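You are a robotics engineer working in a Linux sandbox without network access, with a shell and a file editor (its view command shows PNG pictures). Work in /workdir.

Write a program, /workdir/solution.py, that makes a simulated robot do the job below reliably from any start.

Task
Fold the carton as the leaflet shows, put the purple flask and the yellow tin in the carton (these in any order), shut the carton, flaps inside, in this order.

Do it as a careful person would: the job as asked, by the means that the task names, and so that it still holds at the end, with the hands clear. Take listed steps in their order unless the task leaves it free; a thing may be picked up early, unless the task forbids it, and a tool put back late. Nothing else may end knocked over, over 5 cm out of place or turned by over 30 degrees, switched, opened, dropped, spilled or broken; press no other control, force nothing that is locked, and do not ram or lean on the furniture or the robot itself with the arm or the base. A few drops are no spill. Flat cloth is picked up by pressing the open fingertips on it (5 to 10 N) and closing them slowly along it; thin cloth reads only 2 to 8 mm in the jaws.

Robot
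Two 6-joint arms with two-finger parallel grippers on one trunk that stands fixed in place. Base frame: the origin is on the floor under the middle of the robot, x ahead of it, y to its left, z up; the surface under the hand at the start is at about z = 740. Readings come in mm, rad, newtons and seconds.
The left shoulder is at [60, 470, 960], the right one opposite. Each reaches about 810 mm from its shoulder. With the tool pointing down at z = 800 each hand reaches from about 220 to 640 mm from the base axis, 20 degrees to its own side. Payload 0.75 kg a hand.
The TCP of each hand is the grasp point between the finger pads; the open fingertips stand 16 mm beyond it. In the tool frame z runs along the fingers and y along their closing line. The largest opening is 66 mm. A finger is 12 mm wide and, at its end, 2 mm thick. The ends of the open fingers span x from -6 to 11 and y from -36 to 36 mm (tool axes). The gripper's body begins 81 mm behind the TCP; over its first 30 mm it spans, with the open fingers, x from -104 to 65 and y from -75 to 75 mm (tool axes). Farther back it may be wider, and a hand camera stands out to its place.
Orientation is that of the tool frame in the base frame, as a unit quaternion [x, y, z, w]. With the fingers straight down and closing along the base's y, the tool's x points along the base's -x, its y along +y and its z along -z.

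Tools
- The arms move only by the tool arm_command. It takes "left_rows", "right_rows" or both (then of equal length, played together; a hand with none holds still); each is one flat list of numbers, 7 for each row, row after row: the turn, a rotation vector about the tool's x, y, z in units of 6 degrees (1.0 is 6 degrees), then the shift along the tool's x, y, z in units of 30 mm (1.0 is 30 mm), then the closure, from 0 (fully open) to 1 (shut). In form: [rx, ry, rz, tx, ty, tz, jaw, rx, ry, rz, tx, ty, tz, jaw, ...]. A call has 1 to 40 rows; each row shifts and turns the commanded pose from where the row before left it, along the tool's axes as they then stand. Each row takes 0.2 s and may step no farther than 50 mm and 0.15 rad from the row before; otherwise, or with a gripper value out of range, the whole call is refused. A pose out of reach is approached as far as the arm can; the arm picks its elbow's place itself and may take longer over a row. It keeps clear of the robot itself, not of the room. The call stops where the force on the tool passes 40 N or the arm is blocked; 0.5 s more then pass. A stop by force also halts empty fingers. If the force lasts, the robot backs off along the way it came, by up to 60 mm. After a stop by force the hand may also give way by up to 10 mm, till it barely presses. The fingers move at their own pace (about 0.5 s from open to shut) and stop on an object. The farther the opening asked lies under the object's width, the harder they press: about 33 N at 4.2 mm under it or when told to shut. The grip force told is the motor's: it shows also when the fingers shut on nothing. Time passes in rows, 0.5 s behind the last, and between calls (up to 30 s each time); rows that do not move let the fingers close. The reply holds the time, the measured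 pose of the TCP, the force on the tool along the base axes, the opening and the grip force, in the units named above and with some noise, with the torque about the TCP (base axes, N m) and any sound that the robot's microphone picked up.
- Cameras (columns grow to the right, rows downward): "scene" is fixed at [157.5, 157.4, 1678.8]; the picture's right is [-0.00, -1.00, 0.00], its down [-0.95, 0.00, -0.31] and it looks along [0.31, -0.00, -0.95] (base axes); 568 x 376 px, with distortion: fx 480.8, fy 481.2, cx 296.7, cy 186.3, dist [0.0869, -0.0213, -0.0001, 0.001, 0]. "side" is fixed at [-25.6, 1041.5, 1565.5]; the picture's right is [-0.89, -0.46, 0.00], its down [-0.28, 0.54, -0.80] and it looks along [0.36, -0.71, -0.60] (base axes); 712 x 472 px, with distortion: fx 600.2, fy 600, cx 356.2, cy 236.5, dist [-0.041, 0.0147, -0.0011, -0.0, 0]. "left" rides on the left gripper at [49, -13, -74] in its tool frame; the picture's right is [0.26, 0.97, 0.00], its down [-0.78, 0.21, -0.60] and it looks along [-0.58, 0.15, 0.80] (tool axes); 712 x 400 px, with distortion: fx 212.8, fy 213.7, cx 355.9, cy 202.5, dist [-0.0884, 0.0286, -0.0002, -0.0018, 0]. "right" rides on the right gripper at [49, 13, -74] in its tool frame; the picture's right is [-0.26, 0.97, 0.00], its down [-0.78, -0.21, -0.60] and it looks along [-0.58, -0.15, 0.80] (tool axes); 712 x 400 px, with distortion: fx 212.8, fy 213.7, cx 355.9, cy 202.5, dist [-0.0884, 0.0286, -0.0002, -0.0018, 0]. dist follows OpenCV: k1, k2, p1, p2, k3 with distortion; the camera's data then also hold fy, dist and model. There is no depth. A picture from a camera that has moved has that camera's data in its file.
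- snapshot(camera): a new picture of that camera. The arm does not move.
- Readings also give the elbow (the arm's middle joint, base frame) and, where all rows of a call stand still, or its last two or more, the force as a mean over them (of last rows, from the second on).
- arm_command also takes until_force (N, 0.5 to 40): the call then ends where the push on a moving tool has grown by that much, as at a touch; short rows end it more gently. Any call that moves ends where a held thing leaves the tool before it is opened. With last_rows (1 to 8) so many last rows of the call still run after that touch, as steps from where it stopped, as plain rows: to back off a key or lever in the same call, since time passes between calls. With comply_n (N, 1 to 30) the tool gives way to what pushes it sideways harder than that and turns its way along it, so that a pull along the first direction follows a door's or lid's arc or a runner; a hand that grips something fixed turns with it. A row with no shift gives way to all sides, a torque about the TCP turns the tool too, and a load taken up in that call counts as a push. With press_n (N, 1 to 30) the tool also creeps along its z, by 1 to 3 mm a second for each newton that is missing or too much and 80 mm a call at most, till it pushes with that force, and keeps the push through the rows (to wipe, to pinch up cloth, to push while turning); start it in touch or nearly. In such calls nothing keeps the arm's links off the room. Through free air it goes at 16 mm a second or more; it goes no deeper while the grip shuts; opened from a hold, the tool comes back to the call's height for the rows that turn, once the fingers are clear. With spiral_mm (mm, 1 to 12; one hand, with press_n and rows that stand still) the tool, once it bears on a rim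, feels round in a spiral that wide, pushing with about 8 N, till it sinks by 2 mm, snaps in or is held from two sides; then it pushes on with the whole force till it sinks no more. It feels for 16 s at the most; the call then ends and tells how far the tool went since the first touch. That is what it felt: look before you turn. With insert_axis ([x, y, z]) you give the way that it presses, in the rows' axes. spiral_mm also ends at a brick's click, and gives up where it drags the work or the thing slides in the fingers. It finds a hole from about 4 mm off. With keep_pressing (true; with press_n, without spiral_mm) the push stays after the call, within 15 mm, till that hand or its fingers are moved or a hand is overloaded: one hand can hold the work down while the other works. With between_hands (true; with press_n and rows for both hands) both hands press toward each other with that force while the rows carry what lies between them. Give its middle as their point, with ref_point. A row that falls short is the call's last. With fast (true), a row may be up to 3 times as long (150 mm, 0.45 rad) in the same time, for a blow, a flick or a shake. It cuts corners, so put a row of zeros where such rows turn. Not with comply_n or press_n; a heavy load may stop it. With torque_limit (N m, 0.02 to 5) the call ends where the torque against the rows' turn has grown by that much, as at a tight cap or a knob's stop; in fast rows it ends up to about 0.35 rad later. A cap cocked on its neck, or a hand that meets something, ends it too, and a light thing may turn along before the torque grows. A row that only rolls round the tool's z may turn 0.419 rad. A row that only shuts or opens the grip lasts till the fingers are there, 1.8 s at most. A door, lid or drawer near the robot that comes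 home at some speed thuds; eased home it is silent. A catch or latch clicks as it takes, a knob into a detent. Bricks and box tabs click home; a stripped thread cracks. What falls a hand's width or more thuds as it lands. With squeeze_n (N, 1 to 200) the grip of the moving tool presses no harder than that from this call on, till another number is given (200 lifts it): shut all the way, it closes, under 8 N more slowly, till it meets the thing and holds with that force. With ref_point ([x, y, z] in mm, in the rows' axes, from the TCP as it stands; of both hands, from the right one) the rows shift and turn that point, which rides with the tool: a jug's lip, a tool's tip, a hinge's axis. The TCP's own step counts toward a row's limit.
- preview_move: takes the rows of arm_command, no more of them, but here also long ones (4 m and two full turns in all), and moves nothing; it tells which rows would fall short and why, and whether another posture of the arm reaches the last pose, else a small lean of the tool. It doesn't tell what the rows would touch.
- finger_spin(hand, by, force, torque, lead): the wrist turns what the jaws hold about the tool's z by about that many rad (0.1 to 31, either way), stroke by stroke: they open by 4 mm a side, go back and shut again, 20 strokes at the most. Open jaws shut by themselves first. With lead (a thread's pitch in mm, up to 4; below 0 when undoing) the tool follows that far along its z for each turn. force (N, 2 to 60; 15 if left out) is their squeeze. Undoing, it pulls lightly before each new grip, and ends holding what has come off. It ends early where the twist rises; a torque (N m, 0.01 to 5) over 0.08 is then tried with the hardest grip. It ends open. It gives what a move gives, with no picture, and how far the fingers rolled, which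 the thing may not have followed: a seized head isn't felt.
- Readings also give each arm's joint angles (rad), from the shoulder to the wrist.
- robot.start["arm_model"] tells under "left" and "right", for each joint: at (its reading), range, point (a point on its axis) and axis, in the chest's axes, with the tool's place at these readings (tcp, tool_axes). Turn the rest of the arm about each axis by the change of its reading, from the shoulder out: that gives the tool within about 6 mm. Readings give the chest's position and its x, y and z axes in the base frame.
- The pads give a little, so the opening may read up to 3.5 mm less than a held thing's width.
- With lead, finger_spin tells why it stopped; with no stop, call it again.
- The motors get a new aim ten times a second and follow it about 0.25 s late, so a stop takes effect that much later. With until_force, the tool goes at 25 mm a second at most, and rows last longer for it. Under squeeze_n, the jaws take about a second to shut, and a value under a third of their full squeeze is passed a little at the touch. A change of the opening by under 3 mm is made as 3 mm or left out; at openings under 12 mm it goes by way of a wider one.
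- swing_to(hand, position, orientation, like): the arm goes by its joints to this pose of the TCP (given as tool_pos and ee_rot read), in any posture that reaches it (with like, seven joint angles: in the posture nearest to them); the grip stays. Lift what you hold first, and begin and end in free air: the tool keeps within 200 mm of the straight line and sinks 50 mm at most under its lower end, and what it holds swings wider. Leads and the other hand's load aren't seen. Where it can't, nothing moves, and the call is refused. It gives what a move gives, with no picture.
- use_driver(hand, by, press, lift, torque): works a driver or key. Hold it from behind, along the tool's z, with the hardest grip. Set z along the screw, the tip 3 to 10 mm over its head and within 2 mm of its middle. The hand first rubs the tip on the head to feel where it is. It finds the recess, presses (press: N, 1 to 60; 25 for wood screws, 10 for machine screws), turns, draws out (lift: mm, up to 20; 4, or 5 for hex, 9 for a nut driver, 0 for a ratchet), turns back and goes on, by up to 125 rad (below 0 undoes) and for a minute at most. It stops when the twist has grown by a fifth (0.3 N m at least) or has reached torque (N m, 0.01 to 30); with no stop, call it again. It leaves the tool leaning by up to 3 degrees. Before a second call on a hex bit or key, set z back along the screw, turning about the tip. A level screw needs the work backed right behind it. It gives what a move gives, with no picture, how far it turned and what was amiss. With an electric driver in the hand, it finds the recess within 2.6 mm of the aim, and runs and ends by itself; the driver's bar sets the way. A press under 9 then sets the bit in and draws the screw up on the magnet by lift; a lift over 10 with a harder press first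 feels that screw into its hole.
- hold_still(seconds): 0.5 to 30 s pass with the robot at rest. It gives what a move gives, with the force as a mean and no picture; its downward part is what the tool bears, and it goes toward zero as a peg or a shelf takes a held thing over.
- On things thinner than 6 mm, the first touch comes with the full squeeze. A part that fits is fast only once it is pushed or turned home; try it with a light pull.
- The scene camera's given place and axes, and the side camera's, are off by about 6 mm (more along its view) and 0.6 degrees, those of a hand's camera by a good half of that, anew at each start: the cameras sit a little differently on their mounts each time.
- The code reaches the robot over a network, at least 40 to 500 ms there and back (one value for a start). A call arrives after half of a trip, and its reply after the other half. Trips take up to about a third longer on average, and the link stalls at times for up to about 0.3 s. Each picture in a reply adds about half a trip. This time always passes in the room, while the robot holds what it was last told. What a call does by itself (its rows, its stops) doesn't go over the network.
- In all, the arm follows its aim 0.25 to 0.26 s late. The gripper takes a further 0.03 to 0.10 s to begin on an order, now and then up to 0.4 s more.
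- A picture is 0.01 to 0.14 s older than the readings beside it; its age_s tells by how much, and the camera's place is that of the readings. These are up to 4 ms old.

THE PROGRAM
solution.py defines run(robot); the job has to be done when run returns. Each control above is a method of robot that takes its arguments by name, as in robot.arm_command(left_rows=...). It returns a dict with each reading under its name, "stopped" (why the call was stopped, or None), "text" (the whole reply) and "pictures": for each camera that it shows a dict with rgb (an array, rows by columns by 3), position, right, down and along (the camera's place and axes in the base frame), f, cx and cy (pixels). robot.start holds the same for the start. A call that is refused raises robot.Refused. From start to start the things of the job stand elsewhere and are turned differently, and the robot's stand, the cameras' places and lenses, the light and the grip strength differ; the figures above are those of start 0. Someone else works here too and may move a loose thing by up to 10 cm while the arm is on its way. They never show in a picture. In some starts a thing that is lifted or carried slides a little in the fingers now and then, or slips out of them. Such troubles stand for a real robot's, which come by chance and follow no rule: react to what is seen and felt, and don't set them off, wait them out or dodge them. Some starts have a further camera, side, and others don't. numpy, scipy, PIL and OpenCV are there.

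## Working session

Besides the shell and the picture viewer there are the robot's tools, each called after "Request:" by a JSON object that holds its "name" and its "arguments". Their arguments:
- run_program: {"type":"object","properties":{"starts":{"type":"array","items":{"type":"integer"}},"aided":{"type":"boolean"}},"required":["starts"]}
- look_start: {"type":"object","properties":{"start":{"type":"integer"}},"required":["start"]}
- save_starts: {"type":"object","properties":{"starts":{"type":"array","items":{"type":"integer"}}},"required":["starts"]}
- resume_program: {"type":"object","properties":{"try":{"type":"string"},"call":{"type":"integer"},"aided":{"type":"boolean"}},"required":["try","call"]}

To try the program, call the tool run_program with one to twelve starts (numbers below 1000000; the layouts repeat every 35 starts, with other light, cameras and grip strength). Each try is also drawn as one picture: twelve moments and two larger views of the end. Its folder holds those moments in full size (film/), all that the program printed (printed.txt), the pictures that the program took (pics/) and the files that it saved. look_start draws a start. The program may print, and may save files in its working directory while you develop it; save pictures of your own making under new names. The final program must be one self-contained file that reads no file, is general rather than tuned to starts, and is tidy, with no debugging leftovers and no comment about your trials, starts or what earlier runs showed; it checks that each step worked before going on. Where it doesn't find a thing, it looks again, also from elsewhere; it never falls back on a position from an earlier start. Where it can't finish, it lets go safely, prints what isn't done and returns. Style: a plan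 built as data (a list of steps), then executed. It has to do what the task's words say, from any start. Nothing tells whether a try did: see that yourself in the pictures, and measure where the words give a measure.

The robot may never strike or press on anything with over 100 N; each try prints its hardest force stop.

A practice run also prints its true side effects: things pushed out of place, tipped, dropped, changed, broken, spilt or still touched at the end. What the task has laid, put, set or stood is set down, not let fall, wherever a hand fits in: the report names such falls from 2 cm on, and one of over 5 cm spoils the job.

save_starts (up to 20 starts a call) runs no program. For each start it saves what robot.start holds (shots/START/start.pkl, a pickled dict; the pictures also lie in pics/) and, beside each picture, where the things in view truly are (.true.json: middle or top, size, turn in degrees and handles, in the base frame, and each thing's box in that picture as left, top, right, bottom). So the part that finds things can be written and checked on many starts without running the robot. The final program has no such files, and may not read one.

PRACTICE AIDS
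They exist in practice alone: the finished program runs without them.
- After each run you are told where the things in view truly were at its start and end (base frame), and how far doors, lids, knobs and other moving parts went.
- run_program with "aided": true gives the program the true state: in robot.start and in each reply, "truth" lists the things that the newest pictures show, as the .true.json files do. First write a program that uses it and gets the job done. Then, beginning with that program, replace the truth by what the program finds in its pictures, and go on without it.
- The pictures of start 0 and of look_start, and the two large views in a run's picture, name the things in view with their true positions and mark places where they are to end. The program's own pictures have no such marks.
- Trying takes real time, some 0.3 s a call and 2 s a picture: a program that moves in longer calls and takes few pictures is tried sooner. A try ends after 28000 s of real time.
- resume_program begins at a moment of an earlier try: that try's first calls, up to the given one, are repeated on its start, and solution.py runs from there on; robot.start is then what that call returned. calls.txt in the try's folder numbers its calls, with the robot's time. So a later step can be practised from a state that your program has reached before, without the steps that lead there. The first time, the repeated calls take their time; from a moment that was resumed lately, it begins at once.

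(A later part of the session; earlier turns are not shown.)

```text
truly, at the start (base frame, mm): carton middle [286.0, -37.0, 741.0], turned -2.0 degrees; purple flask middle [527.0, 8.0, 753.0], turned -11.0 degrees; carton inside top [286.0, -35.0, 743.0], turned -2.0 degrees; yellow tin middle [499.0, -205.0, 753.0], turned 42.0 degrees; carton right back ear middle [390.0, 52.0, 741.0], turned to 0.0 degrees (shut 90.0, open 0.0); carton back wall middle [290.0, 57.0, 741.0], turned to -0.0 degrees (shut 90.0, open 0.0); carton right lid wing middle [384.0, 144.0, 741.0], turned to 0.0 degrees (shut 90.0, open 0.0); carton lid middle [293.0, 145.0, 741.0], turned to 0.0 degrees (shut 90.0, open 0.0); carton right side middle [387.0, -40.0, 741.0], turned to 0.0 degrees (shut 90.0, open 0.0); carton lid flap middle [296.0, 228.0, 741.0], turned to 0.0 degrees (shut 90.0, open 0.0); battery cell middle [460.0, -372.0, 752.0], turned -90.0 degrees; battery cell middle [350.0, -372.0, 752.0], turned -90.0 degrees; carton left back ear middle [189.0, 59.0, 741.0], turned to 0.0 degrees (shut 90.0, open 0.0); carton left lid wing middle [202.0, 150.0, 741.0], turned to 0.0 degrees (shut 90.0, open 0.0); carton right front ear middle [383.0, -134.0, 741.0], turned to 0.0 degrees (shut 90.0, open 0.0); parts board middle [405.0, -400.0, 743.0], turned -90.0 degrees
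truly, at the end (base frame, mm): carton middle [365.0, -33.0, 741.0], turned -1.0 degrees; purple flask middle [397.0, -36.0, 756.0], turned 5.0 degrees; carton inside top [365.0, -31.0, 743.0], turned -1.0 degrees; yellow tin middle [335.0, -5.0, 756.0], turned 39.0 degrees; orange roller middle [322.0, -440.0, 755.0], turned 180.0 degrees; orange roller middle [376.0, -440.0, 755.0], turned 0.0 degrees; orange roller middle [434.0, -440.0, 755.0], turned 180.0 degrees; battery cell middle [350.0, -372.0, 752.0], turned -90.0 degrees; parts board middle [405.0, -400.0, 743.0], turned -90.0 degrees; blue gear middle [225.0, -445.0, 750.0], turned 90.0 degrees; brass pinion middle [225.0, -510.0, 750.0], turned 90.0 degrees; turntable base middle [389.0, -595.0, 764.0], turned -90.0 degrees; purple t-shirt middle [384.0, 609.0, 758.0], its own corners (two of the hem, then the upper outer ends) [[167.0, 723.0, 742.0], [217.0, 427.0, 742.0], [482.0, 364.0, 743.0], [499.0, 753.0, 748.0]], the middle of its top edge [551.0, 617.0, 747.0], 34% lying open; orange roller middle [490.0, -440.0, 755.0], turned 180.0 degrees; battery cell middle [460.0, -372.0, 752.0], turned -90.0 degrees; large gear middle [225.0, -365.0, 752.0], turned 90.0 degrees
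truly, parts that move: carton right back ear turns from 90 (shut) to 0 (open) degrees: 0 at the start, -17.6 to 150.8 on the way, 92.4 at the end; carton back wall turns from 90 (shut) to 0 (open) degrees: -0 at the start, -0.4 to 90.7 on the way, 89.3 at the end; carton right lid wing turns from 90 (shut) to 0 (open) degrees: 0 at the start, 0 to 172 on the way, 100.9 at the end; carton lid turns from 90 (shut) to 0 (open) degrees: 0 at the start, -0.6 to 93.4 on the way, 93.4 at the end; carton right side turns from 90 (shut) to 0 (open) degrees: 0 at the start, 0 to 142.3 on the way, 89.4 at the end; carton lid flap turns from 90 (shut) to 0 (open) degrees: 0 at the start, 0 to 120.9 on the way, 86.5 at the end; carton left back ear turns from 90 (shut) to 0 (open) degrees: 0 at the start, -15.7 to 151.7 on the way, 89.4 at the end; carton left lid wing turns from 90 (shut) to 0 (open) degrees: 0 at the start, 0 to 163 on the way, 94.8 at the end
Trouble with "loosen the back crease": the left camera does not show the carton
ok to 18
END carton=365,-33,741,-1,0 pflask=397,-36,756,5,0 ytin=335,-5,756,39,0 fbear=92 back=89 fwing=101 lid=93 fside=89 flap=86 nbear=89 nwing=95 ffear=90 nside=89 front=89 top=83 inner=96 nfear=90

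start 53: the program ran to its end; ended at 1092 s after 349 calls; force stops 0; side effects: none; picture: runs/101_start53/film.png
truly, at the start (base frame, mm): carton middle [346.0, -118.0, 741.0], turned 5.0 degrees; purple flask middle [494.0, 132.0, 753.0], turned 109.0 degrees; carton inside top [346.0, -117.0, 743.0], turned 5.0 degrees; yellow tin middle [538.0, -21.0, 753.0], turned 82.0 degrees; carton left side middle [246.0, -127.0, 741.0], turned to 0.0 degrees (shut 90.0, open 0.0); carton left lid wing middle [240.0, 57.0, 741.0], turned to 0.0 degrees (shut 90.0, open 0.0); carton lid flap middle [325.0, 146.0, 741.0], turned to 0.0 degrees (shut 90.0, open 0.0); carton left front ear middle [254.0, -220.0, 741.0], turned to 0.0 degrees (shut 90.0, open 0.0); carton lid middle [331.0, 62.0, 741.0], turned to 0.0 degrees (shut 90.0, open 0.0); carton left back ear middle [239.0, -34.0, 741.0], turned to 0.0 degrees (shut 90.0, open 0.0); carton front wall middle [354.0, -211.0, 741.0], turned to -0.0 degrees (shut 90.0, open 0.0); carton back wall middle [339.0, -25.0, 741.0], turned to -0.0 degrees (shut 90.0, open 0.0); carton wall top middle [356.0, -234.0, 741.0], turned to 0.0 degrees (shut 90.0, open 0.0); carton inner wall middle [358.0, -255.0, 741.0], turned to 0.0 degrees (shut 90.0, open 0.0); carton right lid wing middle [422.0, 72.0, 741.0], turned to 0.0 degrees (shut 90.0, open 0.0); carton right side middle [447.0, -110.0, 741.0], turned to 0.0 degrees (shut 90.0, open 0.0)
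truly, at the end (base frame, mm): carton middle [356.0, -23.0, 741.0], turned 1.0 degrees; purple flask middle [387.0, -18.0, 756.0], turned -1.0 degrees; carton inside top [356.0, -22.0, 743.0], turned 1.0 degrees; yellow tin middle [327.0, 6.0, 756.0], turned 111.0 degrees; orange roller middle [322.0, -390.0, 755.0], turned 180.0 degrees; orange roller middle [376.0, -390.0, 755.0], turned 0.0 degrees; turntable base middle [389.0, -545.0, 764.0], turned -90.0 degrees; orange roller middle [434.0, -390.0, 755.0], turned 180.0 degrees; brass pinion middle [225.0, -460.0, 750.0], turned 90.0 degrees; blue gear middle [225.0, -395.0, 750.0], turned 90.0 degrees; battery cell middle [350.0, -322.0, 752.0], turned -90.0 degrees; parts board middle [405.0, -350.0, 743.0], turned -90.0 degrees; orange roller middle [490.0, -390.0, 755.0], turned 180.0 degrees; purple t-shirt middle [384.0, 659.0, 758.0], its own corners (two of the hem, then the upper outer ends) [[167.0, 773.0, 742.0], [217.0, 477.0, 742.0], [482.0, 414.0, 743.0], [499.0, 803.0, 748.0]], the middle of its top edge [551.0, 667.0, 747.0], 34% lying open; battery cell middle [460.0, -322.0, 752.0], turned -90.0 degrees; large gear middle [225.0, -315.0, 752.0], turned 90.0 degrees
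truly, parts that move: carton left side turns from 90 (shut) to 0 (open) degrees: 0 at the start, 0 to 140 on the way, 89.5 at the end; carton left lid wing turns from 90 (shut) to 0 (open) degrees: 0 at the start, 0 to 166.1 on the way, 96.9 at the end; carton lid flap turns from 90 (shut) to 0 (open) degrees: 0 at the start, 0 to 107.3 on the way, 84.2 at the end; carton left front ear turns from 90 (shut) to 0 (open) degrees: 0 at the start, -12.2 to 147.9 on the way, 89.5 at the end; carton lid turns from 90 (shut) to 0 (open) degrees: 0 at the start, -0.5 to 95.3 on the way, 95.3 at the end; carton left back ear turns from 90 (shut) to 0 (open) degrees: 0 at the start, -12.2 to 152.8 on the way, 89.3 at the end; carton front wall turns from 90 (shut) to 0 (open) degrees: -0 at the start, -0.1 to 91.7 on the way, 89.2 at the end; carton back wall turns from 90 (shut) to 0 (open) degrees: -0 at the start, -0.5 to 90.7 on the way, 87.5 at the end
Trouble with "raise the front wall and roll it over the ears": the left camera does not show the carton
ok to 18
END carton=356,-23,741,1,0 pflask=387,-18,756,-1,0 ytin=327,6,756,111,0 nside=90 nwing=97 flap=84 nfear=90 lid=95 nbear=89 front=89 back=88 top=84 inner=95 fwing=101 fside=90 fbear=89 ffear=90

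start 71: the program ran to its end; ended at 1455 s after 456 calls; force stops 0; side effects: none; picture: runs/101_start71/film.png
truly, at the start (base frame, mm): carton middle [316.0, 5.0, 741.0], turned -34.0 degrees; purple flask middle [518.0, -2.0, 753.0], turned -115.0 degrees; carton inside top [317.0, 6.0, 743.0], turned -34.0 degrees; yellow tin middle [519.0, -137.0, 753.0], turned -158.0 degrees; carton right front ear middle [347.0, -129.0, 741.0], turned to 0.0 degrees (shut 90.0, open 0.0); carton left back ear middle [284.0, 137.0, 741.0], turned to 0.0 degrees (shut 90.0, open 0.0); carton back wall middle [368.0, 82.0, 741.0], turned to -0.0 degrees (shut 90.0, open 0.0); carton right side middle [399.0, -51.0, 741.0], turned to 0.0 degrees (shut 90.0, open 0.0); carton left lid wing middle [342.0, 208.0, 741.0], turned to 0.0 degrees (shut 90.0, open 0.0); carton lid middle [416.0, 155.0, 741.0], turned to 0.0 degrees (shut 90.0, open 0.0); carton front wall middle [264.0, -73.0, 741.0], turned to -0.0 degrees (shut 90.0, open 0.0); carton wall top middle [251.0, -91.0, 741.0], turned to 0.0 degrees (shut 90.0, open 0.0); carton inner wall middle [239.0, -110.0, 741.0], turned to 0.0 degrees (shut 90.0, open 0.0); battery cell middle [350.0, -322.0, 752.0], turned -90.0 degrees; carton left side middle [232.0, 61.0, 741.0], turned to 0.0 degrees (shut 90.0, open 0.0); battery cell middle [460.0, -322.0, 752.0], turned -90.0 degrees
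truly, at the end (base frame, mm): carton middle [261.0, -106.0, 741.0], turned -3.0 degrees; purple flask middle [267.0, -119.0, 756.0], turned -165.0 degrees; carton inside top [261.0, -104.0, 743.0], turned -3.0 degrees; yellow tin middle [307.0, -81.0, 756.0], turned -161.0 degrees; orange roller middle [322.0, -390.0, 755.0], turned 180.0 degrees; orange roller middle [376.0, -390.0, 755.0], turned 0.0 degrees; turntable base middle [389.0, -545.0, 764.0], turned -90.0 degrees; brass pinion middle [225.0, -460.0, 750.0], turned 90.0 degrees; orange roller middle [434.0, -390.0, 755.0], turned 180.0 degrees; blue gear middle [225.0, -395.0, 750.0], turned 90.0 degrees; battery cell middle [350.0, -322.0, 752.0], turned -90.0 degrees; parts board middle [405.0, -350.0, 743.0], turned -90.0 degrees; speed knob middle [225.0, -625.0, 750.0], turned 90.0 degrees; orange roller middle [490.0, -390.0, 755.0], turned 180.0 degrees; purple t-shirt middle [384.0, 659.0, 758.0], its own corners (two of the hem, then the upper outer ends) [[167.0, 773.0, 742.0], [217.0, 477.0, 742.0], [482.0, 414.0, 743.0], [499.0, 803.0, 748.0]], the middle of its top edge [551.0, 667.0, 747.0], 34% lying open; large gear middle [225.0, -315.0, 752.0], turned 90.0 degrees
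truly, parts that move: carton right front ear turns from 90 (shut) to 0 (open) degrees: 0 at the start, -19.1 to 149.3 on the way, 89.5 at the end; carton left back ear turns from 90 (shut) to 0 (open) degrees: 0 at the start, -10.3 to 154.5 on the way, 92.9 at the end; carton back wall turns from 90 (shut) to 0 (open) degrees: -0 at the start, -0.4 to 90.7 on the way, 86.7 at the end; carton right side turns from 90 (shut) to 0 (open) degrees: 0 at the start, 0 to 142.9 on the way, 89.3 at the end; carton left lid wing turns from 90 (shut) to 0 (open) degrees: 0 at the start, 0 to 158.5 on the way, 92.2 at the end; carton lid turns from 90 (shut) to 0 (open) degrees: 0 at the start, -1.6 to 92.8 on the way, 92.8 at the end; carton front wall turns from 90 (shut) to 0 (open) degrees: -0 at the start, -0.1 to 91.8 on the way, 89.3 at the end; carton wall top turns from 90 (shut) to 0 (open) degrees: 0 at the start, -0.3 to 112.9 on the way, 81.4 at the end
Trouble with "put the purple flask in the carton": the right camera does not show the carton
Trouble with "put the purple flask in the carton": the purple flask is not in the fingers
Trouble with "shut the carton, flaps inside": the flap has caught on the front wall
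Trouble with "shut the carton, flaps inside": the flap has caught on the front wall
Trouble with "shut the carton, flaps inside": the flap has caught on the front wall
ok to 18
END carton=261,-106,741,-3,0 pflask=267,-119,756,-165,0 ytin=307,-81,756,-161,0 ffear=90 nbear=93 back=87 fside=89 nwing=92 lid=93 front=89 top=81 inner=97 nside=89 fbear=91 fwing=99 flap=86 nfear=90

start 75: the program ran to its end; ended at 1253 s after 362 calls; force stops 0; side effects: none; picture: runs/101_start75/film.png
truly, at the start (base frame, mm): carton middle [318.0, -2.0, 741.0], turned -12.0 degrees; purple flask middle [543.0, 77.0, 753.0], turned -21.0 degrees; carton inside top [318.0, -1.0, 743.0], turned -12.0 degrees; yellow tin middle [474.0, -191.0, 753.0], turned 83.0 degrees; carton back wall middle [337.0, 89.0, 741.0], turned to -0.0 degrees (shut 90.0, open 0.0); carton lid middle [356.0, 175.0, 741.0], turned to 0.0 degrees (shut 90.0, open 0.0); carton left back ear middle [239.0, 109.0, 741.0], turned to 0.0 degrees (shut 90.0, open 0.0); carton right back ear middle [435.0, 67.0, 741.0], turned to 0.0 degrees (shut 90.0, open 0.0); battery cell middle [401.0, -322.0, 752.0], turned -90.0 degrees; carton left lid wing middle [267.0, 197.0, 741.0], turned to 0.0 degrees (shut 90.0, open 0.0); carton right lid wing middle [445.0, 158.0, 741.0], turned to 0.0 degrees (shut 90.0, open 0.0); carton left side middle [219.0, 19.0, 741.0], turned to 0.0 degrees (shut 90.0, open 0.0); large gear middle [275.0, -315.0, 752.0], turned 90.0 degrees; carton inner wall middle [289.0, -137.0, 741.0], turned to 0.0 degrees (shut 90.0, open 0.0); carton right side middle [416.0, -23.0, 741.0], turned to 0.0 degrees (shut 90.0, open 0.0); carton right front ear middle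 [396.0, -115.0, 741.0], turned to 0.0 degrees (shut 90.0, open 0.0)
truly, at the end (base frame, mm): carton middle [344.0, -28.0, 741.0], turned 0.0 degrees; purple flask middle [379.0, -26.0, 756.0], turned -11.0 degrees; carton inside top [344.0, -27.0, 743.0], turned 0.0 degrees; yellow tin middle [313.0, -3.0, 756.0], turned 80.0 degrees; brass pinion middle [275.0, -460.0, 750.0], turned 90.0 degrees; orange roller middle [372.0, -390.0, 755.0], turned -180.0 degrees; blue gear middle [275.0, -395.0, 750.0], turned 90.0 degrees; orange roller middle [426.0, -390.0, 755.0], turned 0.0 degrees; turntable base middle [439.0, -545.0, 764.0], turned -90.0 degrees; battery cell middle [401.0, -322.0, 752.0], turned -90.0 degrees; speed knob middle [275.0, -625.0, 750.0], turned 90.0 degrees; orange roller middle [484.0, -390.0, 755.0], turned -180.0 degrees; large gear middle [275.0, -315.0, 752.0], turned 90.0 degrees; parts board middle [455.0, -350.0, 743.0], turned -90.0 degrees; purple t-shirt middle [434.0, 659.0, 758.0], its own corners (two of the hem, then the upper outer ends) [[217.0, 774.0, 742.0], [267.0, 477.0, 742.0], [532.0, 414.0, 743.0], [549.0, 803.0, 748.0]], the middle of its top edge [601.0, 667.0, 747.0], 34% lying open; orange roller middle [540.0, -390.0, 755.0], turned -180.0 degrees
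truly, parts that move: carton back wall turns from 90 (shut) to 0 (open) degrees: -0 at the start, -0.4 to 90.7 on the way, 87 at the end; carton lid turns from 90 (shut) to 0 (open) degrees: 0 at the start, -0.2 to 95.4 on the way, 95.4 at the end; carton left back ear turns from 90 (shut) to 0 (open) degrees: 0 at the start, -20.8 to 154.7 on the way, 89.5 at the end; carton right back ear turns from 90 (shut) to 0 (open) degrees: 0 at the start, -16.9 to 154.8 on the way, 89.8 at the end; carton left lid wing turns from 90 (shut) to 0 (open) degrees: 0 at the start, 0 to 166 on the way, 97.5 at the end; carton right lid wing turns from 90 (shut) to 0 (open) degrees: 0 at the start, 0 to 172 on the way, 100.5 at the end; carton left side turns from 90 (shut) to 0 (open) degrees: 0 at the start, 0 to 143.4 on the way, 90.9 at the end; carton inner wall turns from 90 (shut) to 0 (open) degrees: 0 at the start, -1.2 to 100 on the way, 96.5 at the end
ok to 18
END carton=344,-28,741,0,0 pflask=379,-26,756,-11,0 ytin=313,-3,756,80,0 back=87 lid=95 nbear=90 fbear=90 nwing=98 fwing=100 nside=91 inner=96 fside=90 ffear=90 flap=84 front=89 top=82 nfear=90

start 76: the program ran to its end; ended at 1180 s after 376 calls; force stops 0; side effects: none; picture: runs/101_start76/film.png
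truly, at the start (base frame, mm): carton middle [324.0, -52.0, 741.0], turned -14.0 degrees; purple flask middle [554.0, -145.0, 753.0], turned -160.0 degrees; carton inside top [324.0, -50.0, 743.0], turned -14.0 degrees; yellow tin middle [520.0, 12.0, 753.0], turned -157.0 degrees; carton back wall middle [346.0, 39.0, 741.0], turned to -0.0 degrees (shut 90.0, open 0.0); carton lid middle [367.0, 124.0, 741.0], turned to 0.0 degrees (shut 90.0, open 0.0); carton left back ear middle [248.0, 62.0, 741.0], turned to 0.0 degrees (shut 90.0, open 0.0); carton left lid wing middle [279.0, 148.0, 741.0], turned to 0.0 degrees (shut 90.0, open 0.0); carton right lid wing middle [456.0, 105.0, 741.0], turned to 0.0 degrees (shut 90.0, open 0.0); carton right back ear middle [443.0, 14.0, 741.0], turned to 0.0 degrees (shut 90.0, open 0.0); carton lid flap middle [387.0, 205.0, 741.0], turned to 0.0 degrees (shut 90.0, open 0.0); carton left side middle [226.0, -28.0, 741.0], turned to 0.0 degrees (shut 90.0, open 0.0); carton right side middle [421.0, -76.0, 741.0], turned to 0.0 degrees (shut 90.0, open 0.0); carton right front ear middle [399.0, -167.0, 741.0], turned to 0.0 degrees (shut 90.0, open 0.0); carton inner wall middle [291.0, -186.0, 741.0], turned to 0.0 degrees (shut 90.0, open 0.0); carton wall top middle [296.0, -164.0, 741.0], turned to 0.0 degrees (shut 90.0, open 0.0)
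truly, at the end (base frame, mm): carton middle [364.0, -33.0, 741.0], turned 1.0 degrees; purple flask middle [391.0, -44.0, 756.0], turned -179.0 degrees; carton inside top [364.0, -31.0, 743.0], turned 1.0 degrees; yellow tin middle [331.0, 0.0, 756.0], turned 170.0 degrees; brass pinion middle [275.0, -460.0, 750.0], turned 90.0 degrees; orange roller middle [372.0, -390.0, 755.0], turned 180.0 degrees; blue gear middle [275.0, -395.0, 750.0], turned 90.0 degrees; orange roller middle [426.0, -390.0, 755.0], turned 0.0 degrees; turntable base middle [439.0, -545.0, 764.0], turned -90.0 degrees; battery cell middle [400.0, -322.0, 752.0], turned -90.0 degrees; orange roller middle [484.0, -390.0, 755.0], turned 180.0 degrees; speed knob middle [275.0, -625.0, 750.0], turned 90.0 degrees; large gear middle [275.0, -315.0, 752.0], turned 90.0 degrees; parts board middle [455.0, -350.0, 743.0], turned -90.0 degrees; purple t-shirt middle [434.0, 659.0, 758.0], its own corners (two of the hem, then the upper outer ends) [[217.0, 773.0, 742.0], [267.0, 477.0, 742.0], [532.0, 414.0, 743.0], [549.0, 803.0, 748.0]], the middle of its top edge [601.0, 667.0, 747.0], 34% lying open; orange roller middle [540.0, -390.0, 755.0], turned 180.0 degrees
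truly, parts that move: carton back wall turns from 90 (shut) to 0 (open) degrees: -0 at the start, -0.5 to 90.7 on the way, 88.6 at the end; carton lid turns from 90 (shut) to 0 (open) degrees: 0 at the start, -0.5 to 94.1 on the way, 94.1 at the end; carton left back ear turns from 90 (shut) to 0 (open) degrees: 0 at the start, -15.9 to 148.8 on the way, 93 at the end; carton left lid wing turns from 90 (shut) to 0 (open) degrees: 0 at the start, 0 to 160 on the way, 93 at the end; carton right lid wing turns from 90 (shut) to 0 (open) degrees: 0 at the start, 0 to 169.1 on the way, 98.2 at the end; carton right back ear turns from 90 (shut) to 0 (open) degrees: 0 at the start, -22 to 158.2 on the way, 92.2 at the end; carton lid flap turns from 90 (shut) to 0 (open) degrees: 0 at the start, 0 to 115.9 on the way, 85.5 at the end; carton left side turns from 90 (shut) to 0 (open) degrees: 0 at the start, 0 to 141.6 on the way, 89.5 at the end
Trouble with "put the purple flask in the carton": a move was cut short: stopped in row 8 (right hand): the held thing left the tool; the commanded pose is now the measured one
ok to 18
END carton=364,-33,741,1,0 pflask=391,-44,756,-179,0 ytin=331,0,756,170,0 back=89 lid=94 nbear=93 nwing=93 fwing=98 fbear=92 flap=86 nside=90 fside=90 ffear=90 inner=96 top=83 front=89 nfear=90

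start 79: the program ran to its end; ended at 1142 s after 385 calls; force stops 0; side effects: none; picture: runs/101_start79/film.png
truly, at the start (base frame, mm): carton middle [447.0, 54.0, 741.0], turned -3.0 degrees; purple flask middle [513.0, -157.0, 753.0], turned 30.0 degrees; carton inside top [447.0, 55.0, 743.0], turned -3.0 degrees; yellow tin middle [638.0, 87.0, 753.0], turned -114.0 degrees; carton left lid wing middle [367.0, 243.0, 741.0], turned to 0.0 degrees (shut 90.0, open 0.0); carton left back ear middle [353.0, 152.0, 741.0], turned to 0.0 degrees (shut 90.0, open 0.0); carton left front ear middle [342.0, -34.0, 741.0], turned to 0.0 degrees (shut 90.0, open 0.0); carton lid middle [458.0, 235.0, 741.0], turned to 0.0 degrees (shut 90.0, open 0.0); carton inner wall middle [439.0, -84.0, 741.0], turned to 0.0 degrees (shut 90.0, open 0.0); carton back wall middle [453.0, 147.0, 741.0], turned to -0.0 degrees (shut 90.0, open 0.0); carton wall top middle [440.0, -62.0, 741.0], turned to 0.0 degrees (shut 90.0, open 0.0); carton front wall middle [442.0, -40.0, 741.0], turned to -0.0 degrees (shut 90.0, open 0.0); large gear middle [325.0, -315.0, 752.0], turned 90.0 degrees; carton lid flap middle [463.0, 318.0, 741.0], turned to 0.0 degrees (shut 90.0, open 0.0); carton left side middle [347.0, 60.0, 741.0], turned to 0.0 degrees (shut 90.0, open 0.0); carton right lid wing middle [549.0, 232.0, 741.0], turned to 0.0 degrees (shut 90.0, open 0.0)
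truly, at the end (base frame, mm): carton middle [374.0, -26.0, 741.0], turned 2.0 degrees; purple flask middle [539.0, -164.0, 753.0], turned 0.0 degrees; carton inside top [374.0, -25.0, 743.0], turned 2.0 degrees; yellow tin middle [564.0, 132.0, 753.0], turned -159.0 degrees; brass pinion middle [325.0, -460.0, 750.0], turned 90.0 degrees; blue gear middle [325.0, -395.0, 750.0], turned 90.0 degrees; orange roller middle [422.0, -390.0, 755.0], turned -180.0 degrees; orange roller middle [476.0, -390.0, 755.0], turned 0.0 degrees; speed knob middle [325.0, -625.0, 750.0], turned 90.0 degrees; large gear middle [325.0, -315.0, 752.0], turned 90.0 degrees; turntable base middle [489.0, -545.0, 764.0], turned -90.0 degrees; battery cell middle [451.0, -322.0, 752.0], turned -90.0 degrees; carton lid flap middle [366.0, 218.0, 815.0], turned to 53.6 degrees (shut 90.0, open 0.0); orange roller middle [534.0, -390.0, 755.0], turned -180.0 degrees; parts board middle [505.0, -350.0, 743.0], turned -90.0 degrees; purple t-shirt middle [484.0, 659.0, 758.0], its own corners (two of the hem, then the upper outer ends) [[267.0, 774.0, 742.0], [317.0, 477.0, 742.0], [582.0, 414.0, 743.0], [599.0, 803.0, 748.0]], the middle of its top edge [651.0, 667.0, 747.0], 34% lying open
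truly, parts that move: carton left lid wing turns from 90 (shut) to 0 (open) degrees: 0 at the start, 0 to 163.4 on the way, 95.4 at the end; carton left back ear turns from 90 (shut) to 0 (open) degrees: 0 at the start, -16.1 to 153.1 on the way, 89.3 at the end; carton left front ear turns from 90 (shut) to 0 (open) degrees: 0 at the start, -16.1 to 154.7 on the way, 89.5 at the end; carton lid turns from 90 (shut) to 0 (open) degrees: 0 at the start, -0.2 to 12 on the way, 0.1 at the end; carton inner wall turns from 90 (shut) to 0 (open) degrees: 0 at the start, -0.8 to 109.5 on the way, 95.6 at the end; carton back wall turns from 90 (shut) to 0 (open) degrees: -0 at the start, -0.4 to 47.2 on the way, 19.7 at the end; carton wall top turns from 90 (shut) to 0 (open) degrees: 0 at the start, -0.1 to 111.5 on the way, 83.3 at the end; carton front wall turns from 90 (shut) to 0 (open) degrees: -0 at the start, -0.1 to 91.9 on the way, 89.2 at the end
Trouble with "put the yellow tin in the carton": the yellow tin has gone
Trouble with "put the yellow tin in the carton": the yellow tin has gone
Trouble with "put the yellow tin in the carton": the yellow tin has gone
Trouble with "put the yellow tin in the carton": the yellow tin has gone
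Trouble with "put the yellow tin in the carton": the yellow tin has gone
FAILED 15 put the yellow tin in the carton
END carton=374,-26,741,2,0 pflask=539,-164,753,0,0 ytin=564,132,753,-159,0 nwing=95 nbear=89 nfear=90 inner=96 back=20 top=83 front=89 flap=54 nside=88 fwing=101 fbear=90 fside=88 ffear=90

start 80: the program ran to its end; ended at 1219 s after 362 calls; force stops 0; side effects: none; picture: runs/101_start80/film.png
truly, at the start (base frame, mm): carton middle [379.0, 123.0, 741.0], turned -10.0 degrees; purple flask middle [568.0, 165.0, 753.0], turned -98.0 degrees; carton inside top [379.0, 125.0, 743.0], turned -10.0 degrees; yellow tin middle [562.0, -40.0, 753.0], turned -119.0 degrees; carton lid flap middle [426.0, 384.0, 741.0], turned to 0.0 degrees (shut 90.0, open 0.0); carton right lid wing middle [501.0, 287.0, 741.0], turned to 0.0 degrees (shut 90.0, open 0.0); carton lid middle [411.0, 301.0, 741.0], turned to 0.0 degrees (shut 90.0, open 0.0); carton back wall middle [395.0, 215.0, 741.0], turned to -0.0 degrees (shut 90.0, open 0.0); carton left lid wing middle [322.0, 320.0, 741.0], turned to 0.0 degrees (shut 90.0, open 0.0); carton right back ear middle [494.0, 196.0, 741.0], turned to 0.0 degrees (shut 90.0, open 0.0); carton inner wall middle [354.0, -13.0, 741.0], turned to 0.0 degrees (shut 90.0, open 0.0); battery cell middle [400.0, -222.0, 752.0], turned -90.0 degrees; large gear middle [275.0, -215.0, 752.0], turned 90.0 degrees; carton wall top middle [358.0, 9.0, 741.0], turned to 0.0 degrees (shut 90.0, open 0.0); carton left back ear middle [296.0, 232.0, 741.0], turned to 0.0 degrees (shut 90.0, open 0.0); carton front wall middle [362.0, 31.0, 741.0], turned to -0.0 degrees (shut 90.0, open 0.0)
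truly, at the end (base frame, mm): carton middle [358.0, -37.0, 741.0], turned 1.0 degrees; purple flask middle [386.0, -36.0, 756.0], turned 178.0 degrees; carton inside top [358.0, -35.0, 743.0], turned 1.0 degrees; yellow tin middle [318.0, -7.0, 756.0], turned -75.0 degrees; speed knob middle [275.0, -525.0, 750.0], turned 90.0 degrees; turntable base middle [439.0, -445.0, 764.0], turned -90.0 degrees; brass pinion middle [275.0, -360.0, 750.0], turned 90.0 degrees; orange roller middle [372.0, -290.0, 755.0], turned 180.0 degrees; blue gear middle [275.0, -295.0, 750.0], turned 90.0 degrees; orange roller middle [426.0, -290.0, 755.0], turned 0.0 degrees; turntable platter middle [440.0, -680.0, 756.0], turned 90.0 degrees; orange roller middle [484.0, -290.0, 755.0], turned 180.0 degrees; battery cell middle [400.0, -222.0, 752.0], turned -90.0 degrees; parts board middle [455.0, -250.0, 743.0], turned -90.0 degrees; orange roller middle [540.0, -290.0, 755.0], turned 180.0 degrees; large gear middle [275.0, -215.0, 752.0], turned 90.0 degrees
truly, parts that move: carton lid flap turns from 90 (shut) to 0 (open) degrees: 0 at the start, 0 to 117 on the way, 85 at the end; carton right lid wing turns from 90 (shut) to 0 (open) degrees: 0 at the start, 0 to 172 on the way, 101.3 at the end; carton lid turns from 90 (shut) to 0 (open) degrees: 0 at the start, -1 to 94.6 on the way, 94.6 at the end; carton back wall turns from 90 (shut) to 0 (open) degrees: -0 at the start, -0.5 to 90.7 on the way, 87.8 at the end; carton left lid wing turns from 90 (shut) to 0 (open) degrees: 0 at the start, 0 to 165.7 on the way, 97.2 at the end; carton right back ear turns from 90 (shut) to 0 (open) degrees: 0 at the start, -19.3 to 154.3 on the way, 93.5 at the end; carton inner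 wall turns from 90 (shut) to 0 (open) degrees: 0 at the start, -1.2 to 107.9 on the way, 97.3 at the end; carton wall top turns from 90 (shut) to 0 (open) degrees: 0 at the start, -0.2 to 108.5 on the way, 81.5 at the end
Trouble with "turn in the back ears": the right camera does not show the carton
Trouble with "shut the carton, flaps inside": a move went out of reach
ok to 18
END carton=358,-37,741,1,0 pflask=386,-36,756,178,0 ytin=318,-7,756,-75,0 flap=85 fwing=101 lid=95 back=88 nwing=97 fbear=94 inner=97 top=82 nbear=93 front=89 nside=89 fside=90 nfear=90 ffear=90

start 81: the program ran to its end; ended at 1241 s after 347 calls; force stops 0; side effects: none; picture: runs/101_start81/film.png
truly, at the start (base frame, mm): carton middle [330.0, -158.0, 741.0], turned 28.0 degrees; purple flask middle [542.0, 40.0, 753.0], turned -119.0 degrees; carton inside top [329.0, -156.0, 743.0], turned 28.0 degrees; yellow tin middle [566.0, -143.0, 753.0], turned -143.0 degrees; carton inner wall middle [395.0, -279.0, 741.0], turned to 0.0 degrees (shut 90.0, open 0.0); carton wall top middle [385.0, -259.0, 741.0], turned to -0.0 degrees (shut 90.0, open 0.0); carton left front ear middle [286.0, -288.0, 741.0], turned to 0.0 degrees (shut 90.0, open 0.0); carton front wall middle [374.0, -240.0, 741.0], turned to -0.0 degrees (shut 90.0, open 0.0); battery cell middle [400.0, -422.0, 752.0], turned -90.0 degrees; large gear middle [275.0, -415.0, 752.0], turned 90.0 degrees; carton left side middle [241.0, -206.0, 741.0], turned to 0.0 degrees (shut 90.0, open 0.0); carton right front ear middle [463.0, -192.0, 741.0], turned to -0.0 degrees (shut 90.0, open 0.0); orange roller middle [372.0, -490.0, 755.0], turned 180.0 degrees; carton right lid wing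 middle [322.0, 47.0, 741.0], turned to 0.0 degrees (shut 90.0, open 0.0); carton lid middle [243.0, 2.0, 741.0], turned to -0.0 degrees (shut 90.0, open 0.0); parts board middle [455.0, -450.0, 743.0], turned -90.0 degrees
truly, at the end (base frame, mm): carton middle [362.0, -34.0, 741.0], turned 0.0 degrees; purple flask middle [392.0, -36.0, 756.0], turned 177.0 degrees; carton inside top [362.0, -33.0, 743.0], turned 0.0 degrees; yellow tin middle [325.0, -12.0, 756.0], turned -116.0 degrees; orange roller middle [372.0, -490.0, 755.0], turned 180.0 degrees; blue gear middle [275.0, -495.0, 750.0], turned 90.0 degrees; battery cell middle [400.0, -422.0, 752.0], turned -90.0 degrees; orange roller middle [426.0, -490.0, 755.0], turned 0.0 degrees; large gear middle [275.0, -415.0, 752.0], turned 90.0 degrees; brass pinion middle [275.0, -560.0, 750.0], turned 90.0 degrees; purple t-shirt middle [434.0, 559.0, 758.0], its own corners (two of the hem, then the upper outer ends) [[217.0, 673.0, 742.0], [267.0, 377.0, 742.0], [532.0, 314.0, 743.0], [549.0, 703.0, 748.0]], the middle of its top edge [601.0, 567.0, 747.0], 34% lying open; parts board middle [455.0, -450.0, 743.0], turned -90.0 degrees; orange roller middle [484.0, -490.0, 755.0], turned 180.0 degrees; battery cell middle [510.0, -422.0, 752.0], turned -90.0 degrees; turntable base middle [439.0, -645.0, 764.0], turned -90.0 degrees; orange roller middle [540.0, -490.0, 755.0], turned 180.0 degrees
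truly, parts that move: carton inner wall turns from 90 (shut) to 0 (open) degrees: 0 at the start, -1 to 110.1 on the way, 96.5 at the end; carton wall top turns from 90 (shut) to 0 (open) degrees: -0 at the start, -0.2 to 112.5 on the way, 82.7 at the end; carton left front ear turns from 90 (shut) to 0 (open) degrees: 0 at the start, -11.8 to 152.9 on the way, 89.5 at the end; carton front wall turns from 90 (shut) to 0 (open) degrees: -0 at the start, -0.1 to 90.8 on the way, 89.3 at the end; carton left side turns from 90 (shut) to 0 (open) degrees: 0 at the start, 0 to 139.8 on the way, 89.2 at the end; carton right front ear turns from 90 (shut) to 0 (open) degrees: -0 at the start, -20 to 147 on the way, 89.5 at the end; carton right lid wing turns from 90 (shut) to 0 (open) degrees: 0 at the start, 0 to 172 on the way, 101.4 at the end; carton lid turns from 90 (shut) to 0 (open) degrees: -0 at the start, -0.6 to 93.5 on the way, 93.5 at the end
ok to 18
END carton=362,-34,741,0,0 pflask=392,-36,756,177,0 ytin=325,-12,756,-116,0 inner=96 top=83 nfear=90 front=89 nside=89 ffear=90 fwing=101 lid=94 back=88 fbear=92 nbear=91 fside=89 nwing=96 flap=86

start 87: the program ran to its end; ended at 1218 s after 385 calls; force stops 0; side effects: none; picture: runs/101_start87/film.png
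truly, at the start (base frame, mm): carton middle [344.0, 109.0, 741.0], turned 33.0 degrees; purple flask middle [544.0, 219.0, 753.0], turned -83.0 degrees; carton inside top [343.0, 110.0, 743.0], turned 33.0 degrees; yellow tin middle [527.0, -5.0, 753.0], turned -14.0 degrees; carton right back ear middle [377.0, 241.0, 741.0], turned to 0.0 degrees (shut 90.0, open 0.0); carton right lid wing middle [319.0, 312.0, 741.0], turned to 0.0 degrees (shut 90.0, open 0.0); carton left front ear middle [312.0, -25.0, 741.0], turned to 0.0 degrees (shut 90.0, open 0.0); carton right side middle [428.0, 164.0, 741.0], turned to 0.0 degrees (shut 90.0, open 0.0); carton inner wall middle [420.0, -6.0, 741.0], turned to 0.0 degrees (shut 90.0, open 0.0); carton wall top middle [408.0, 12.0, 741.0], turned to 0.0 degrees (shut 90.0, open 0.0); carton front wall middle [395.0, 31.0, 741.0], turned to -0.0 degrees (shut 90.0, open 0.0); battery cell middle [400.0, -222.0, 752.0], turned -90.0 degrees; carton lid middle [245.0, 260.0, 741.0], turned to -0.0 degrees (shut 90.0, open 0.0); large gear middle [275.0, -215.0, 752.0], turned 90.0 degrees; carton back wall middle [293.0, 187.0, 741.0], turned to -0.0 degrees (shut 90.0, open 0.0); carton left side middle [260.0, 53.0, 741.0], turned to 0.0 degrees (shut 90.0, open 0.0)
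truly, at the end (base frame, mm): carton middle [364.0, -33.0, 741.0], turned 0.0 degrees; purple flask middle [394.0, -34.0, 756.0], turned 178.0 degrees; carton inside top [364.0, -32.0, 743.0], turned 0.0 degrees; yellow tin middle [326.0, -10.0, 756.0], turned 15.0 degrees; speed knob middle [275.0, -525.0, 750.0], turned 90.0 degrees; turntable base middle [439.0, -445.0, 764.0], turned -90.0 degrees; brass pinion middle [275.0, -360.0, 750.0], turned 90.0 degrees; orange roller middle [372.0, -290.0, 755.0], turned 180.0 degrees; blue gear middle [275.0, -295.0, 750.0], turned 90.0 degrees; orange roller middle [426.0, -290.0, 755.0], turned 0.0 degrees; turntable platter middle [440.0, -680.0, 756.0], turned 90.0 degrees; orange roller middle [484.0, -290.0, 755.0], turned 180.0 degrees; battery cell middle [400.0, -222.0, 752.0], turned -90.0 degrees; parts board middle [455.0, -250.0, 743.0], turned -90.0 degrees; large gear middle [275.0, -215.0, 752.0], turned 90.0 degrees; orange roller middle [540.0, -290.0, 755.0], turned 180.0 degrees
truly, parts that move: carton right back ear turns from 90 (shut) to 0 (open) degrees: 0 at the start, -19.3 to 150.5 on the way, 89.3 at the end; carton right lid wing turns from 90 (shut) to 0 (open) degrees: 0 at the start, 0 to 172 on the way, 100.4 at the end; carton left front ear turns from 90 (shut) to 0 (open) degrees: 0 at the start, -20.4 to 149.4 on the way, 89.5 at the end; carton right side turns from 90 (shut) to 0 (open) degrees: 0 at the start, 0 to 142.9 on the way, 89.5 at the end; carton inner wall turns from 90 (shut) to 0 (open) degrees: 0 at the start, -1.2 to 97.9 on the way, 92.9 at the end; carton wall top turns from 90 (shut) to 0 (open) degrees: 0 at the start, -0.1 to 110.7 on the way, 86 at the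 end; carton front wall turns from 90 (shut) to 0 (open) degrees: -0 at the start, -0.1 to 90.7 on the way, 89.2 at the end; carton lid turns from 90 (shut) to 0 (open) degrees: -0 at the start, -0.5 to 95.5 on the way, 95.5 at the end
ok to 18
END carton=364,-33,741,0,0 pflask=394,-34,756,178,0 ytin=326,-10,756,15,0 fbear=89 fwing=100 nfear=90 fside=90 inner=93 top=86 front=89 lid=96 back=87 nside=90 flap=84 nbear=89 nwing=94 ffear=90
```

```bash
cd /workdir; for d in runs/101_start*; do echo "$(basename $d): $(grep -h '>> Trouble' $d/log.txt | sed 's/.*Trouble with //' | cut -c1-130 | tr '\n' ';')"; done
```

```text
101_start35: 
101_start38: "put the yellow tin in the carton": the yellow tin is not in the fingers;
101_start49: 
101_start51: "loosen the back crease": the left camera does not show the carton;
101_start53: "raise the front wall and roll it over the ears": the left camera does not show the carton;
101_start71: "put the purple flask in the carton": the right camera does not show the carton;"put the purple flask in the carton": the purple flask is not in the fingers;"shut the carton, flaps inside": the flap has caught on the front wall;"shut the carton, flaps inside": the flap has caught on the front wall;"shut the carton, flaps inside": the flap has caught on the front wall;
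101_start75: 
101_start76: "put the purple flask in the carton": a move was cut short: stopped in row 8 (right hand): the held thing left the tool; the comma;
101_start79: "put the yellow tin in the carton": the yellow tin has gone;"put the yellow tin in the carton": the yellow tin has gone;"put the yellow tin in the carton": the yellow tin has gone;"put the yellow tin in the carton": the yellow tin has gone;"put the yellow tin in the carton": the yellow tin has gone;
101_start80: "turn in the back ears": the right camera does not show the carton;"shut the carton, flaps inside": a move went out of reach;
101_start81: 
101_start87: 
```

```bash
cd /workdir; awk '/STEP 15 /{p=1} p' runs/101_start79/log.txt | grep -v "look scene\|spot scene carton" | cut -c1-130 | head -12; echo; awk '/STEP 15 /{p=1} /STEP 17/{p=0} p' runs/101_start71/log.txt | grep -v "look scene" | sed 's/ tw(.*//' | cut -c1-150 | head -44; cat src/3_vision.py | sed -n 1,125p
```

```text
332 1023s STEP 15 put the yellow tin in the carton
333 1023s   spot scene yellow tin (632.5 86.5 0.0) err(-5.5 -0.5 0.0)
334 1028s   l(236 142 75) e(-0 -2 2) F(5 -3 -4) o65.9/66   
335 1028s   spot left yellow tin (636.0 85.5 0.0) err(-2.0 -1.5 0.0)
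336 1033s   l(270 108 14) e(-0 -2 1) F(3 -2 -2) o50.0/0   
337 1036s   l(194 155 14) e(1 0 1) F(-1 0 -2) o50.0/0  ytin=564,132,753,-159,0 
339 1044s   spot scene yellow tin (538.0 -182.0 0.0) err(-26.0 -314.0 0.0)
340 1048s   r(0 1 134) e(0 1 -1) F(-3 -4 4) o65.9/66   
341 1048s   look right (370.0 -27.0 1.7) err(-4.0 -1.0 -0.3) 146/3 tw(0.1 -0.8 0.7)
342 1056s   r(162 -175 88) e(-1 0 2) F(-3 -1 3) o65.9/66   
343 1056s   spot right yellow tin NOT SEEN
343 1056s   >> Trouble with "put the yellow tin in the carton": the yellow tin has gone

322 1033s STEP 15 put the yellow tin in the carton
323 1033s   spot scene carton (369.1 -27.8 2.1) err(2.1 4.2 1.1)
323 1033s   spot scene yellow tin (524.5 -128.0 0.0) err(5.5 9.0 0.0)
324 1037s   r(-3 2 134) e(-3 2 -1) F(-2 -4 4) o65.4/66   
325 1037s   look right (370.1 -25.7 2.2) err(3.1 6.3 1.2) 153/2
326 1045s   r(151 -122 90) e(1 2 3) F(3 2 -6) o65.4/66   
327 1045s   spot right yellow tin (523.5 -126.0 0.0) err(4.5 11.0 0.0)
328 1050s   r(151 -103 15) e(2 3 2) F(-2 -2 -0) o50.4/0  ytin=521,-137,753,-158,0 
329 1055s   r(-28 30 17) e(-1 3 1) F(-0 -2 -1) o50.7/0  ytin=339,-7,756,-158,0 
331 1066s   r(-1 2 138) e(-1 2 3) F(1 1 -3) o66.0/66   
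332 1066s   look right (370.6 -25.2 2.2) err(3.6 6.8 1.2) 151/1
332 1066s   spot right yellow tin (340.6 1.8 2.2) err(1.6 8.8 0.0)
333 1070s STEP 16 put the purple flask in the carton
334 1070s   spot scene carton (368.8 -27.8 2.0) err(1.8 4.2 1.0)
334 1070s   spot scene purple flask (536.5 281.5 -180.0) err(-4.5 7.5 0.0)
335 1075s   r(-3 6 139) e(-3 6 4) F(3 0 -5) o66.0/66   
336 1075s   look right (370.1 -25.7 2.2) err(3.1 6.3 1.2) 151/1
337 1083s   l(179 321 84) e(-0 -2 -0) F(-1 1 1) o66.0/66   
338 1083s   spot left purple flask (538.5 279.0 179.0) err(-2.5 5.0 -1.0)
339 1088s   l(183 296 13) e(3 -2 -0) F(-3 2 2) o41.4/0  pflask=544,261,753,180,0 
340 1094s   l(33 4 28) e(3 -2 12) F(1 -2 -8) o41.1/0  carton=268,-40,741,-8,0 pflask=400,-34,753,179,0 ytin=325,-21,756,-163,0 back=17 lid=-2 
342 1106s   r(0 4 134) e(0 4 -1) F(-0 -2 -0) o66.0/66  carton=266,-39,741,-7,0 pflask=397,-35,753,179,0 ytin=322,-19,756,-162,0 fside=91 top=81 
343 1106s   look right (370.1 -25.7 2.2) err(104.1 13.3 9.2) None
343 1106s   >> Trouble with "put the purple flask in the carton": the right camera does not show the carton
346 1109s   r(1 5 134) e(-0 1 0) F(0 0 -0) o66.0/66   
348 1113s   spot scene carton (268.4 -37.9 -5.9) err(2.4 1.1 1.1)
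349 1113s   spot scene carton (268.1 -37.7 -5.8) err(2.1 1.3 1.2)
349 1113s   spot scene purple flask (398.5 -17.0 -178.0) err(1.3 6.0 3.0)
350 1118s   r(0 3 137) e(0 3 2) F(1 1 -4) o66.0/66   
351 1118s   look right (269.2 -35.4 -5.8) err(3.2 3.6 1.2) 134/4
352 1126s   l(117 41 86) e(-0 -2 -0) F(-1 2 1) o66.0/66   
353 1126s   spot left purple flask (397.5 -18.0 -176.0) err(0.3 5.0 5.0)
354 1131s   l(128 28 14) e(2 -3 1) F(-2 3 1) o0.0/0  pflask=413,-120,753,179,0 
354 1131s   >> Trouble with "put the purple flask in the carton": the purple flask is not in the fingers
357 1134s   l(129 27 16) e(0 -0 2) F(1 -1 -2) o9.9/10   
359 1140s   spot scene carton (268.1 -37.8 -5.7) err(2.1 1.2 1.3)
360 1140s   spot scene carton (267.7 -37.6 -5.9) err(1.7 1.4 1.1)
360 1140s   spot scene purple flask (416.5 -104.0 -179.0) err(3.3 4.0 2.0)
361 1145s   r(-2 -1 136) e(-2 -1 1) F(1 -0 1) o66.0/66   
362 1145s   look right (268.8 -36.5 -5.9) err(2.8 2.5 1.1) 173/0
364 1155s   r(156 -67 87) e(-0 0 1) F(0 -0 -1) o66.0/66   
365 1155s   spot right purple flask (415.5 -102.0 -180.0) err(2.3 6.0 1.0)
366 1160s   r(153 -49 14) e(-0 2 1) F(-0 -1 0) o41.1/0   
367 1165s   r(34 16 41) e(4 10 26) F(3 7 -26) o41.1/0  pflask=301,-41,781,179,2 


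# ---------------------------------------------------------------- pictures

class Map:
    """A grid over the table; rows run along the base's x, columns along its y."""

    def __init__(self, x, y, pitch):
        self.corner, self.pitch = np.array([x[0], y[0]]), pitch
        self.x, self.y = np.meshgrid(np.arange(*x, pitch), np.arange(*y, pitch), indexing='ij')
        self.size = self.x.shape

    def points(self, height=0.0):
        return np.stack([self.x, self.y, np.full(self.size, TABLE + height)], -1)

    def cells(self, P):
        return ((P[..., :2] - self.corner) / self.pitch)[..., ::-1]

    def cover(self, areas, frame):
        """The cells within any of these rectangles of a frame."""
        x, y, _ = np.moveaxis(frame.local(self.points()), 2, 0)
        return np.any([(x0 <= x) & (x <= x1) & (y0 <= y) & (y <= y1) for x0, x1, y0, y1 in areas], 0)

    def clearance(self, taken):
        """How far each cell is from the taken ones; below zero within them."""
        outside, inside = (cv2.distanceTransform(mask.astype(np.uint8), cv2.DIST_L2, 5) for mask in (~taken, taken))
        return (outside - inside) * self.pitch


def sample(image, uv):
    uv = np.asarray(uv, np.float32)
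    shape, uv = uv.shape[:-1], uv.reshape(-1, uv.shape[-2], 2)
    values = cv2.remap(image.astype(np.float32, copy=False), uv[..., 0], uv[..., 1], cv2.INTER_LINEAR)
    return values.reshape(shape + image.shape[2:])


def grown(mask, cells):
    return cv2.dilate(mask.astype(np.uint8), cv2.getStructuringElement(cv2.MORPH_ELLIPSE, (2 * cells + 1,) * 2))


class View:
    """A picture with its camera (R's rows: right, down, along) and its colours, judged against the table's."""

    def __init__(self, picture, pose=None, fingers=()):
        self.p, self.R = pose or self.given(picture)
        self.focus = np.array([picture['f'], picture.get('fy', picture['f'])])
        self.middle = np.array([picture['cx'], picture['cy']])
        self.dist = np.array(picture.get('dist', np.zeros(5)), float)
        self.rgb = cv2.GaussianBlur(np.asarray(picture['rgb'], np.float32), (0, 0), .7) + 3
        self.size = self.rgb.shape[:2]
        logs = np.log(self.rgb)
        tones = np.dstack([logs[..., 0] - logs[..., 1], logs[..., 2] - logs[..., 1], logs[..., 1]])
        red, blue, light = np.moveaxis(tones - self.table_tone(tones), 2, 0)
        hidden = np.zeros(self.size, np.uint8)
        for finger in fingers:
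            cv2.fillConvexPoly(hidden, cv2.convexHull(self.project(finger).astype(np.int32)), 1)
        light = self.light = np.where((grown(hidden, 12) > 0) & (light < -.35), -9, light)
        glare = (self.rgb[..., 0] > 238) | (self.rgb[..., 0] > 210) & (tones[..., 0] > -.03) & (red > .05)
        brown = (blue < -.03) & (blue > -.3 - red) & (light > -1.2)
        self.table = (red < .12) & (blue > -.3) & (blue < .3 + .2 * light) & (light > -1.2) & ~glare
        self.card, self.bleached = brown & (red > .16), brown & glare
        self.yellow = ~self.table & (blue < -.03 - red) & ((red < .45) | (blue < -1)) & (light > -1.2)
        self.purple = (red + blue > .42) & (blue > .03) & (blue < red + .05) & (abs(light + 3) < 2.8)
        self.pale = ~self.table & ~self.card & (light > -.3)

    @staticmethod
    def given(picture):
        axes = np.array([picture['right'], picture['down'], picture['along']], float)
        return np.array(picture['position'], float), squared_up(axes)

    def table_tone(self, tones):
        """The table and the card make two peaks in redness, a known way apart."""
        seen = sample(tones, self.project(Map((230, 570), (-130, 340), 4).points())).reshape(-1, 3)
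        seen = seen[seen[:, 2] > 4.3]
        trial = np.arange(-.3, .04, .01)
        near = [np.exp(-((seen[:, :1] - trial - lead) / .04) ** 2).sum(0) for lead in (0, .32)]
        best = trial[np.argmax(np.sqrt(near[0]) + .6 * np.sqrt(near[1]))]
        table = seen[abs(seen[:, 0] - best) < .05]
        return np.median(table, 0) if len(table) > 30 else np.array([best if len(seen) > 30 else -.15, -.16, 5])

    def project(self, P, twist=None):
        p, R = (self.p, self.R) if twist is None else self.twisted(twist)
        c = (P - p) @ R.T
        xy = c[..., :2] / np.maximum(c[..., 2:], np.linalg.norm(c[..., :2], axis=-1, keepdims=True) / 3 + 1e-6)
        x, y = xy[..., 0], xy[..., 1]
        k1, k2, p1, p2, k3 = self.dist
        r2 = x * x + y * y
        s = np.minimum(r2, 4.5)
        gain = 1 + s * (k1 + s * (k2 + s * k3))
        return self.middle + self.focus * np.stack([x * gain + 2 * p1 * x * y + p2 * (r2 + 2 * x * x),
                                                    y * gain + 2 * p2 * x * y + p1 * (r2 + 2 * y * y)], -1)

    def twisted(self, twist):
        return self.p + twist[:3], self.R @ spun(twist[3:]).T

    def placed(self, p, R):
        view = copy.copy(self)
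        view.p, view.R = p, R
        return view

    def matter(self, thing):
        """How much each pixel speaks for being part of the thing, from -1 to 1."""
        if thing.name == 'carton':
            return (self.card | self.bleached).astype(np.float32) - self.table
        if thing.name == 'yellow tin':
            votes = np.select([self.yellow, self.table | self.purple, self.card, self.pale], [1, -1, -.7, .8], -.2)
        else:
            votes = np.select([self.purple, self.table, self.yellow, self.card, self.pale], [1, -1, 0, -.9, .7], .1)
        return votes.astype(np.float32)


def search(view, thing, guess, span, turns):
    """The frame within span of the guess whose silhouette best covers the thing's colours, and how well (to 1)."""
    shape = thing.shape()[:2]
    radius = np.linalg.norm(shape[..., :2], axis=-1).max() + 20
    pitch, level = max(1.5, radius / 80), shape[..., 2].mean()
    wide = Map((guess.x - radius - span, guess.x + radius + span), (guess.y - radius - span, guess.y + radius + span), pitch)
    own = Map((guess.x - radius, guess.x + radius), (guess.y - radius, guess.y + radius), pitch)
    matter = sample(view.matter(thing), view.project(wide.points(level)))
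    found = []
    for turn in turns:
        rays = guess.moved(0, 0, turn)(shape) - view.p
        mask = thing.draw(own.cells(view.p + rays * (TABLE + level - view.p[2]) / np.minimum(rays[..., 2:], -5)), own.size)
        rim = grown(mask, 7) - grown(mask, 1)
        stencil = (.6 * mask / max(mask.sum(), 1) - .4 * rim / max(rim.sum(), 1)).astype(np.float32)
```

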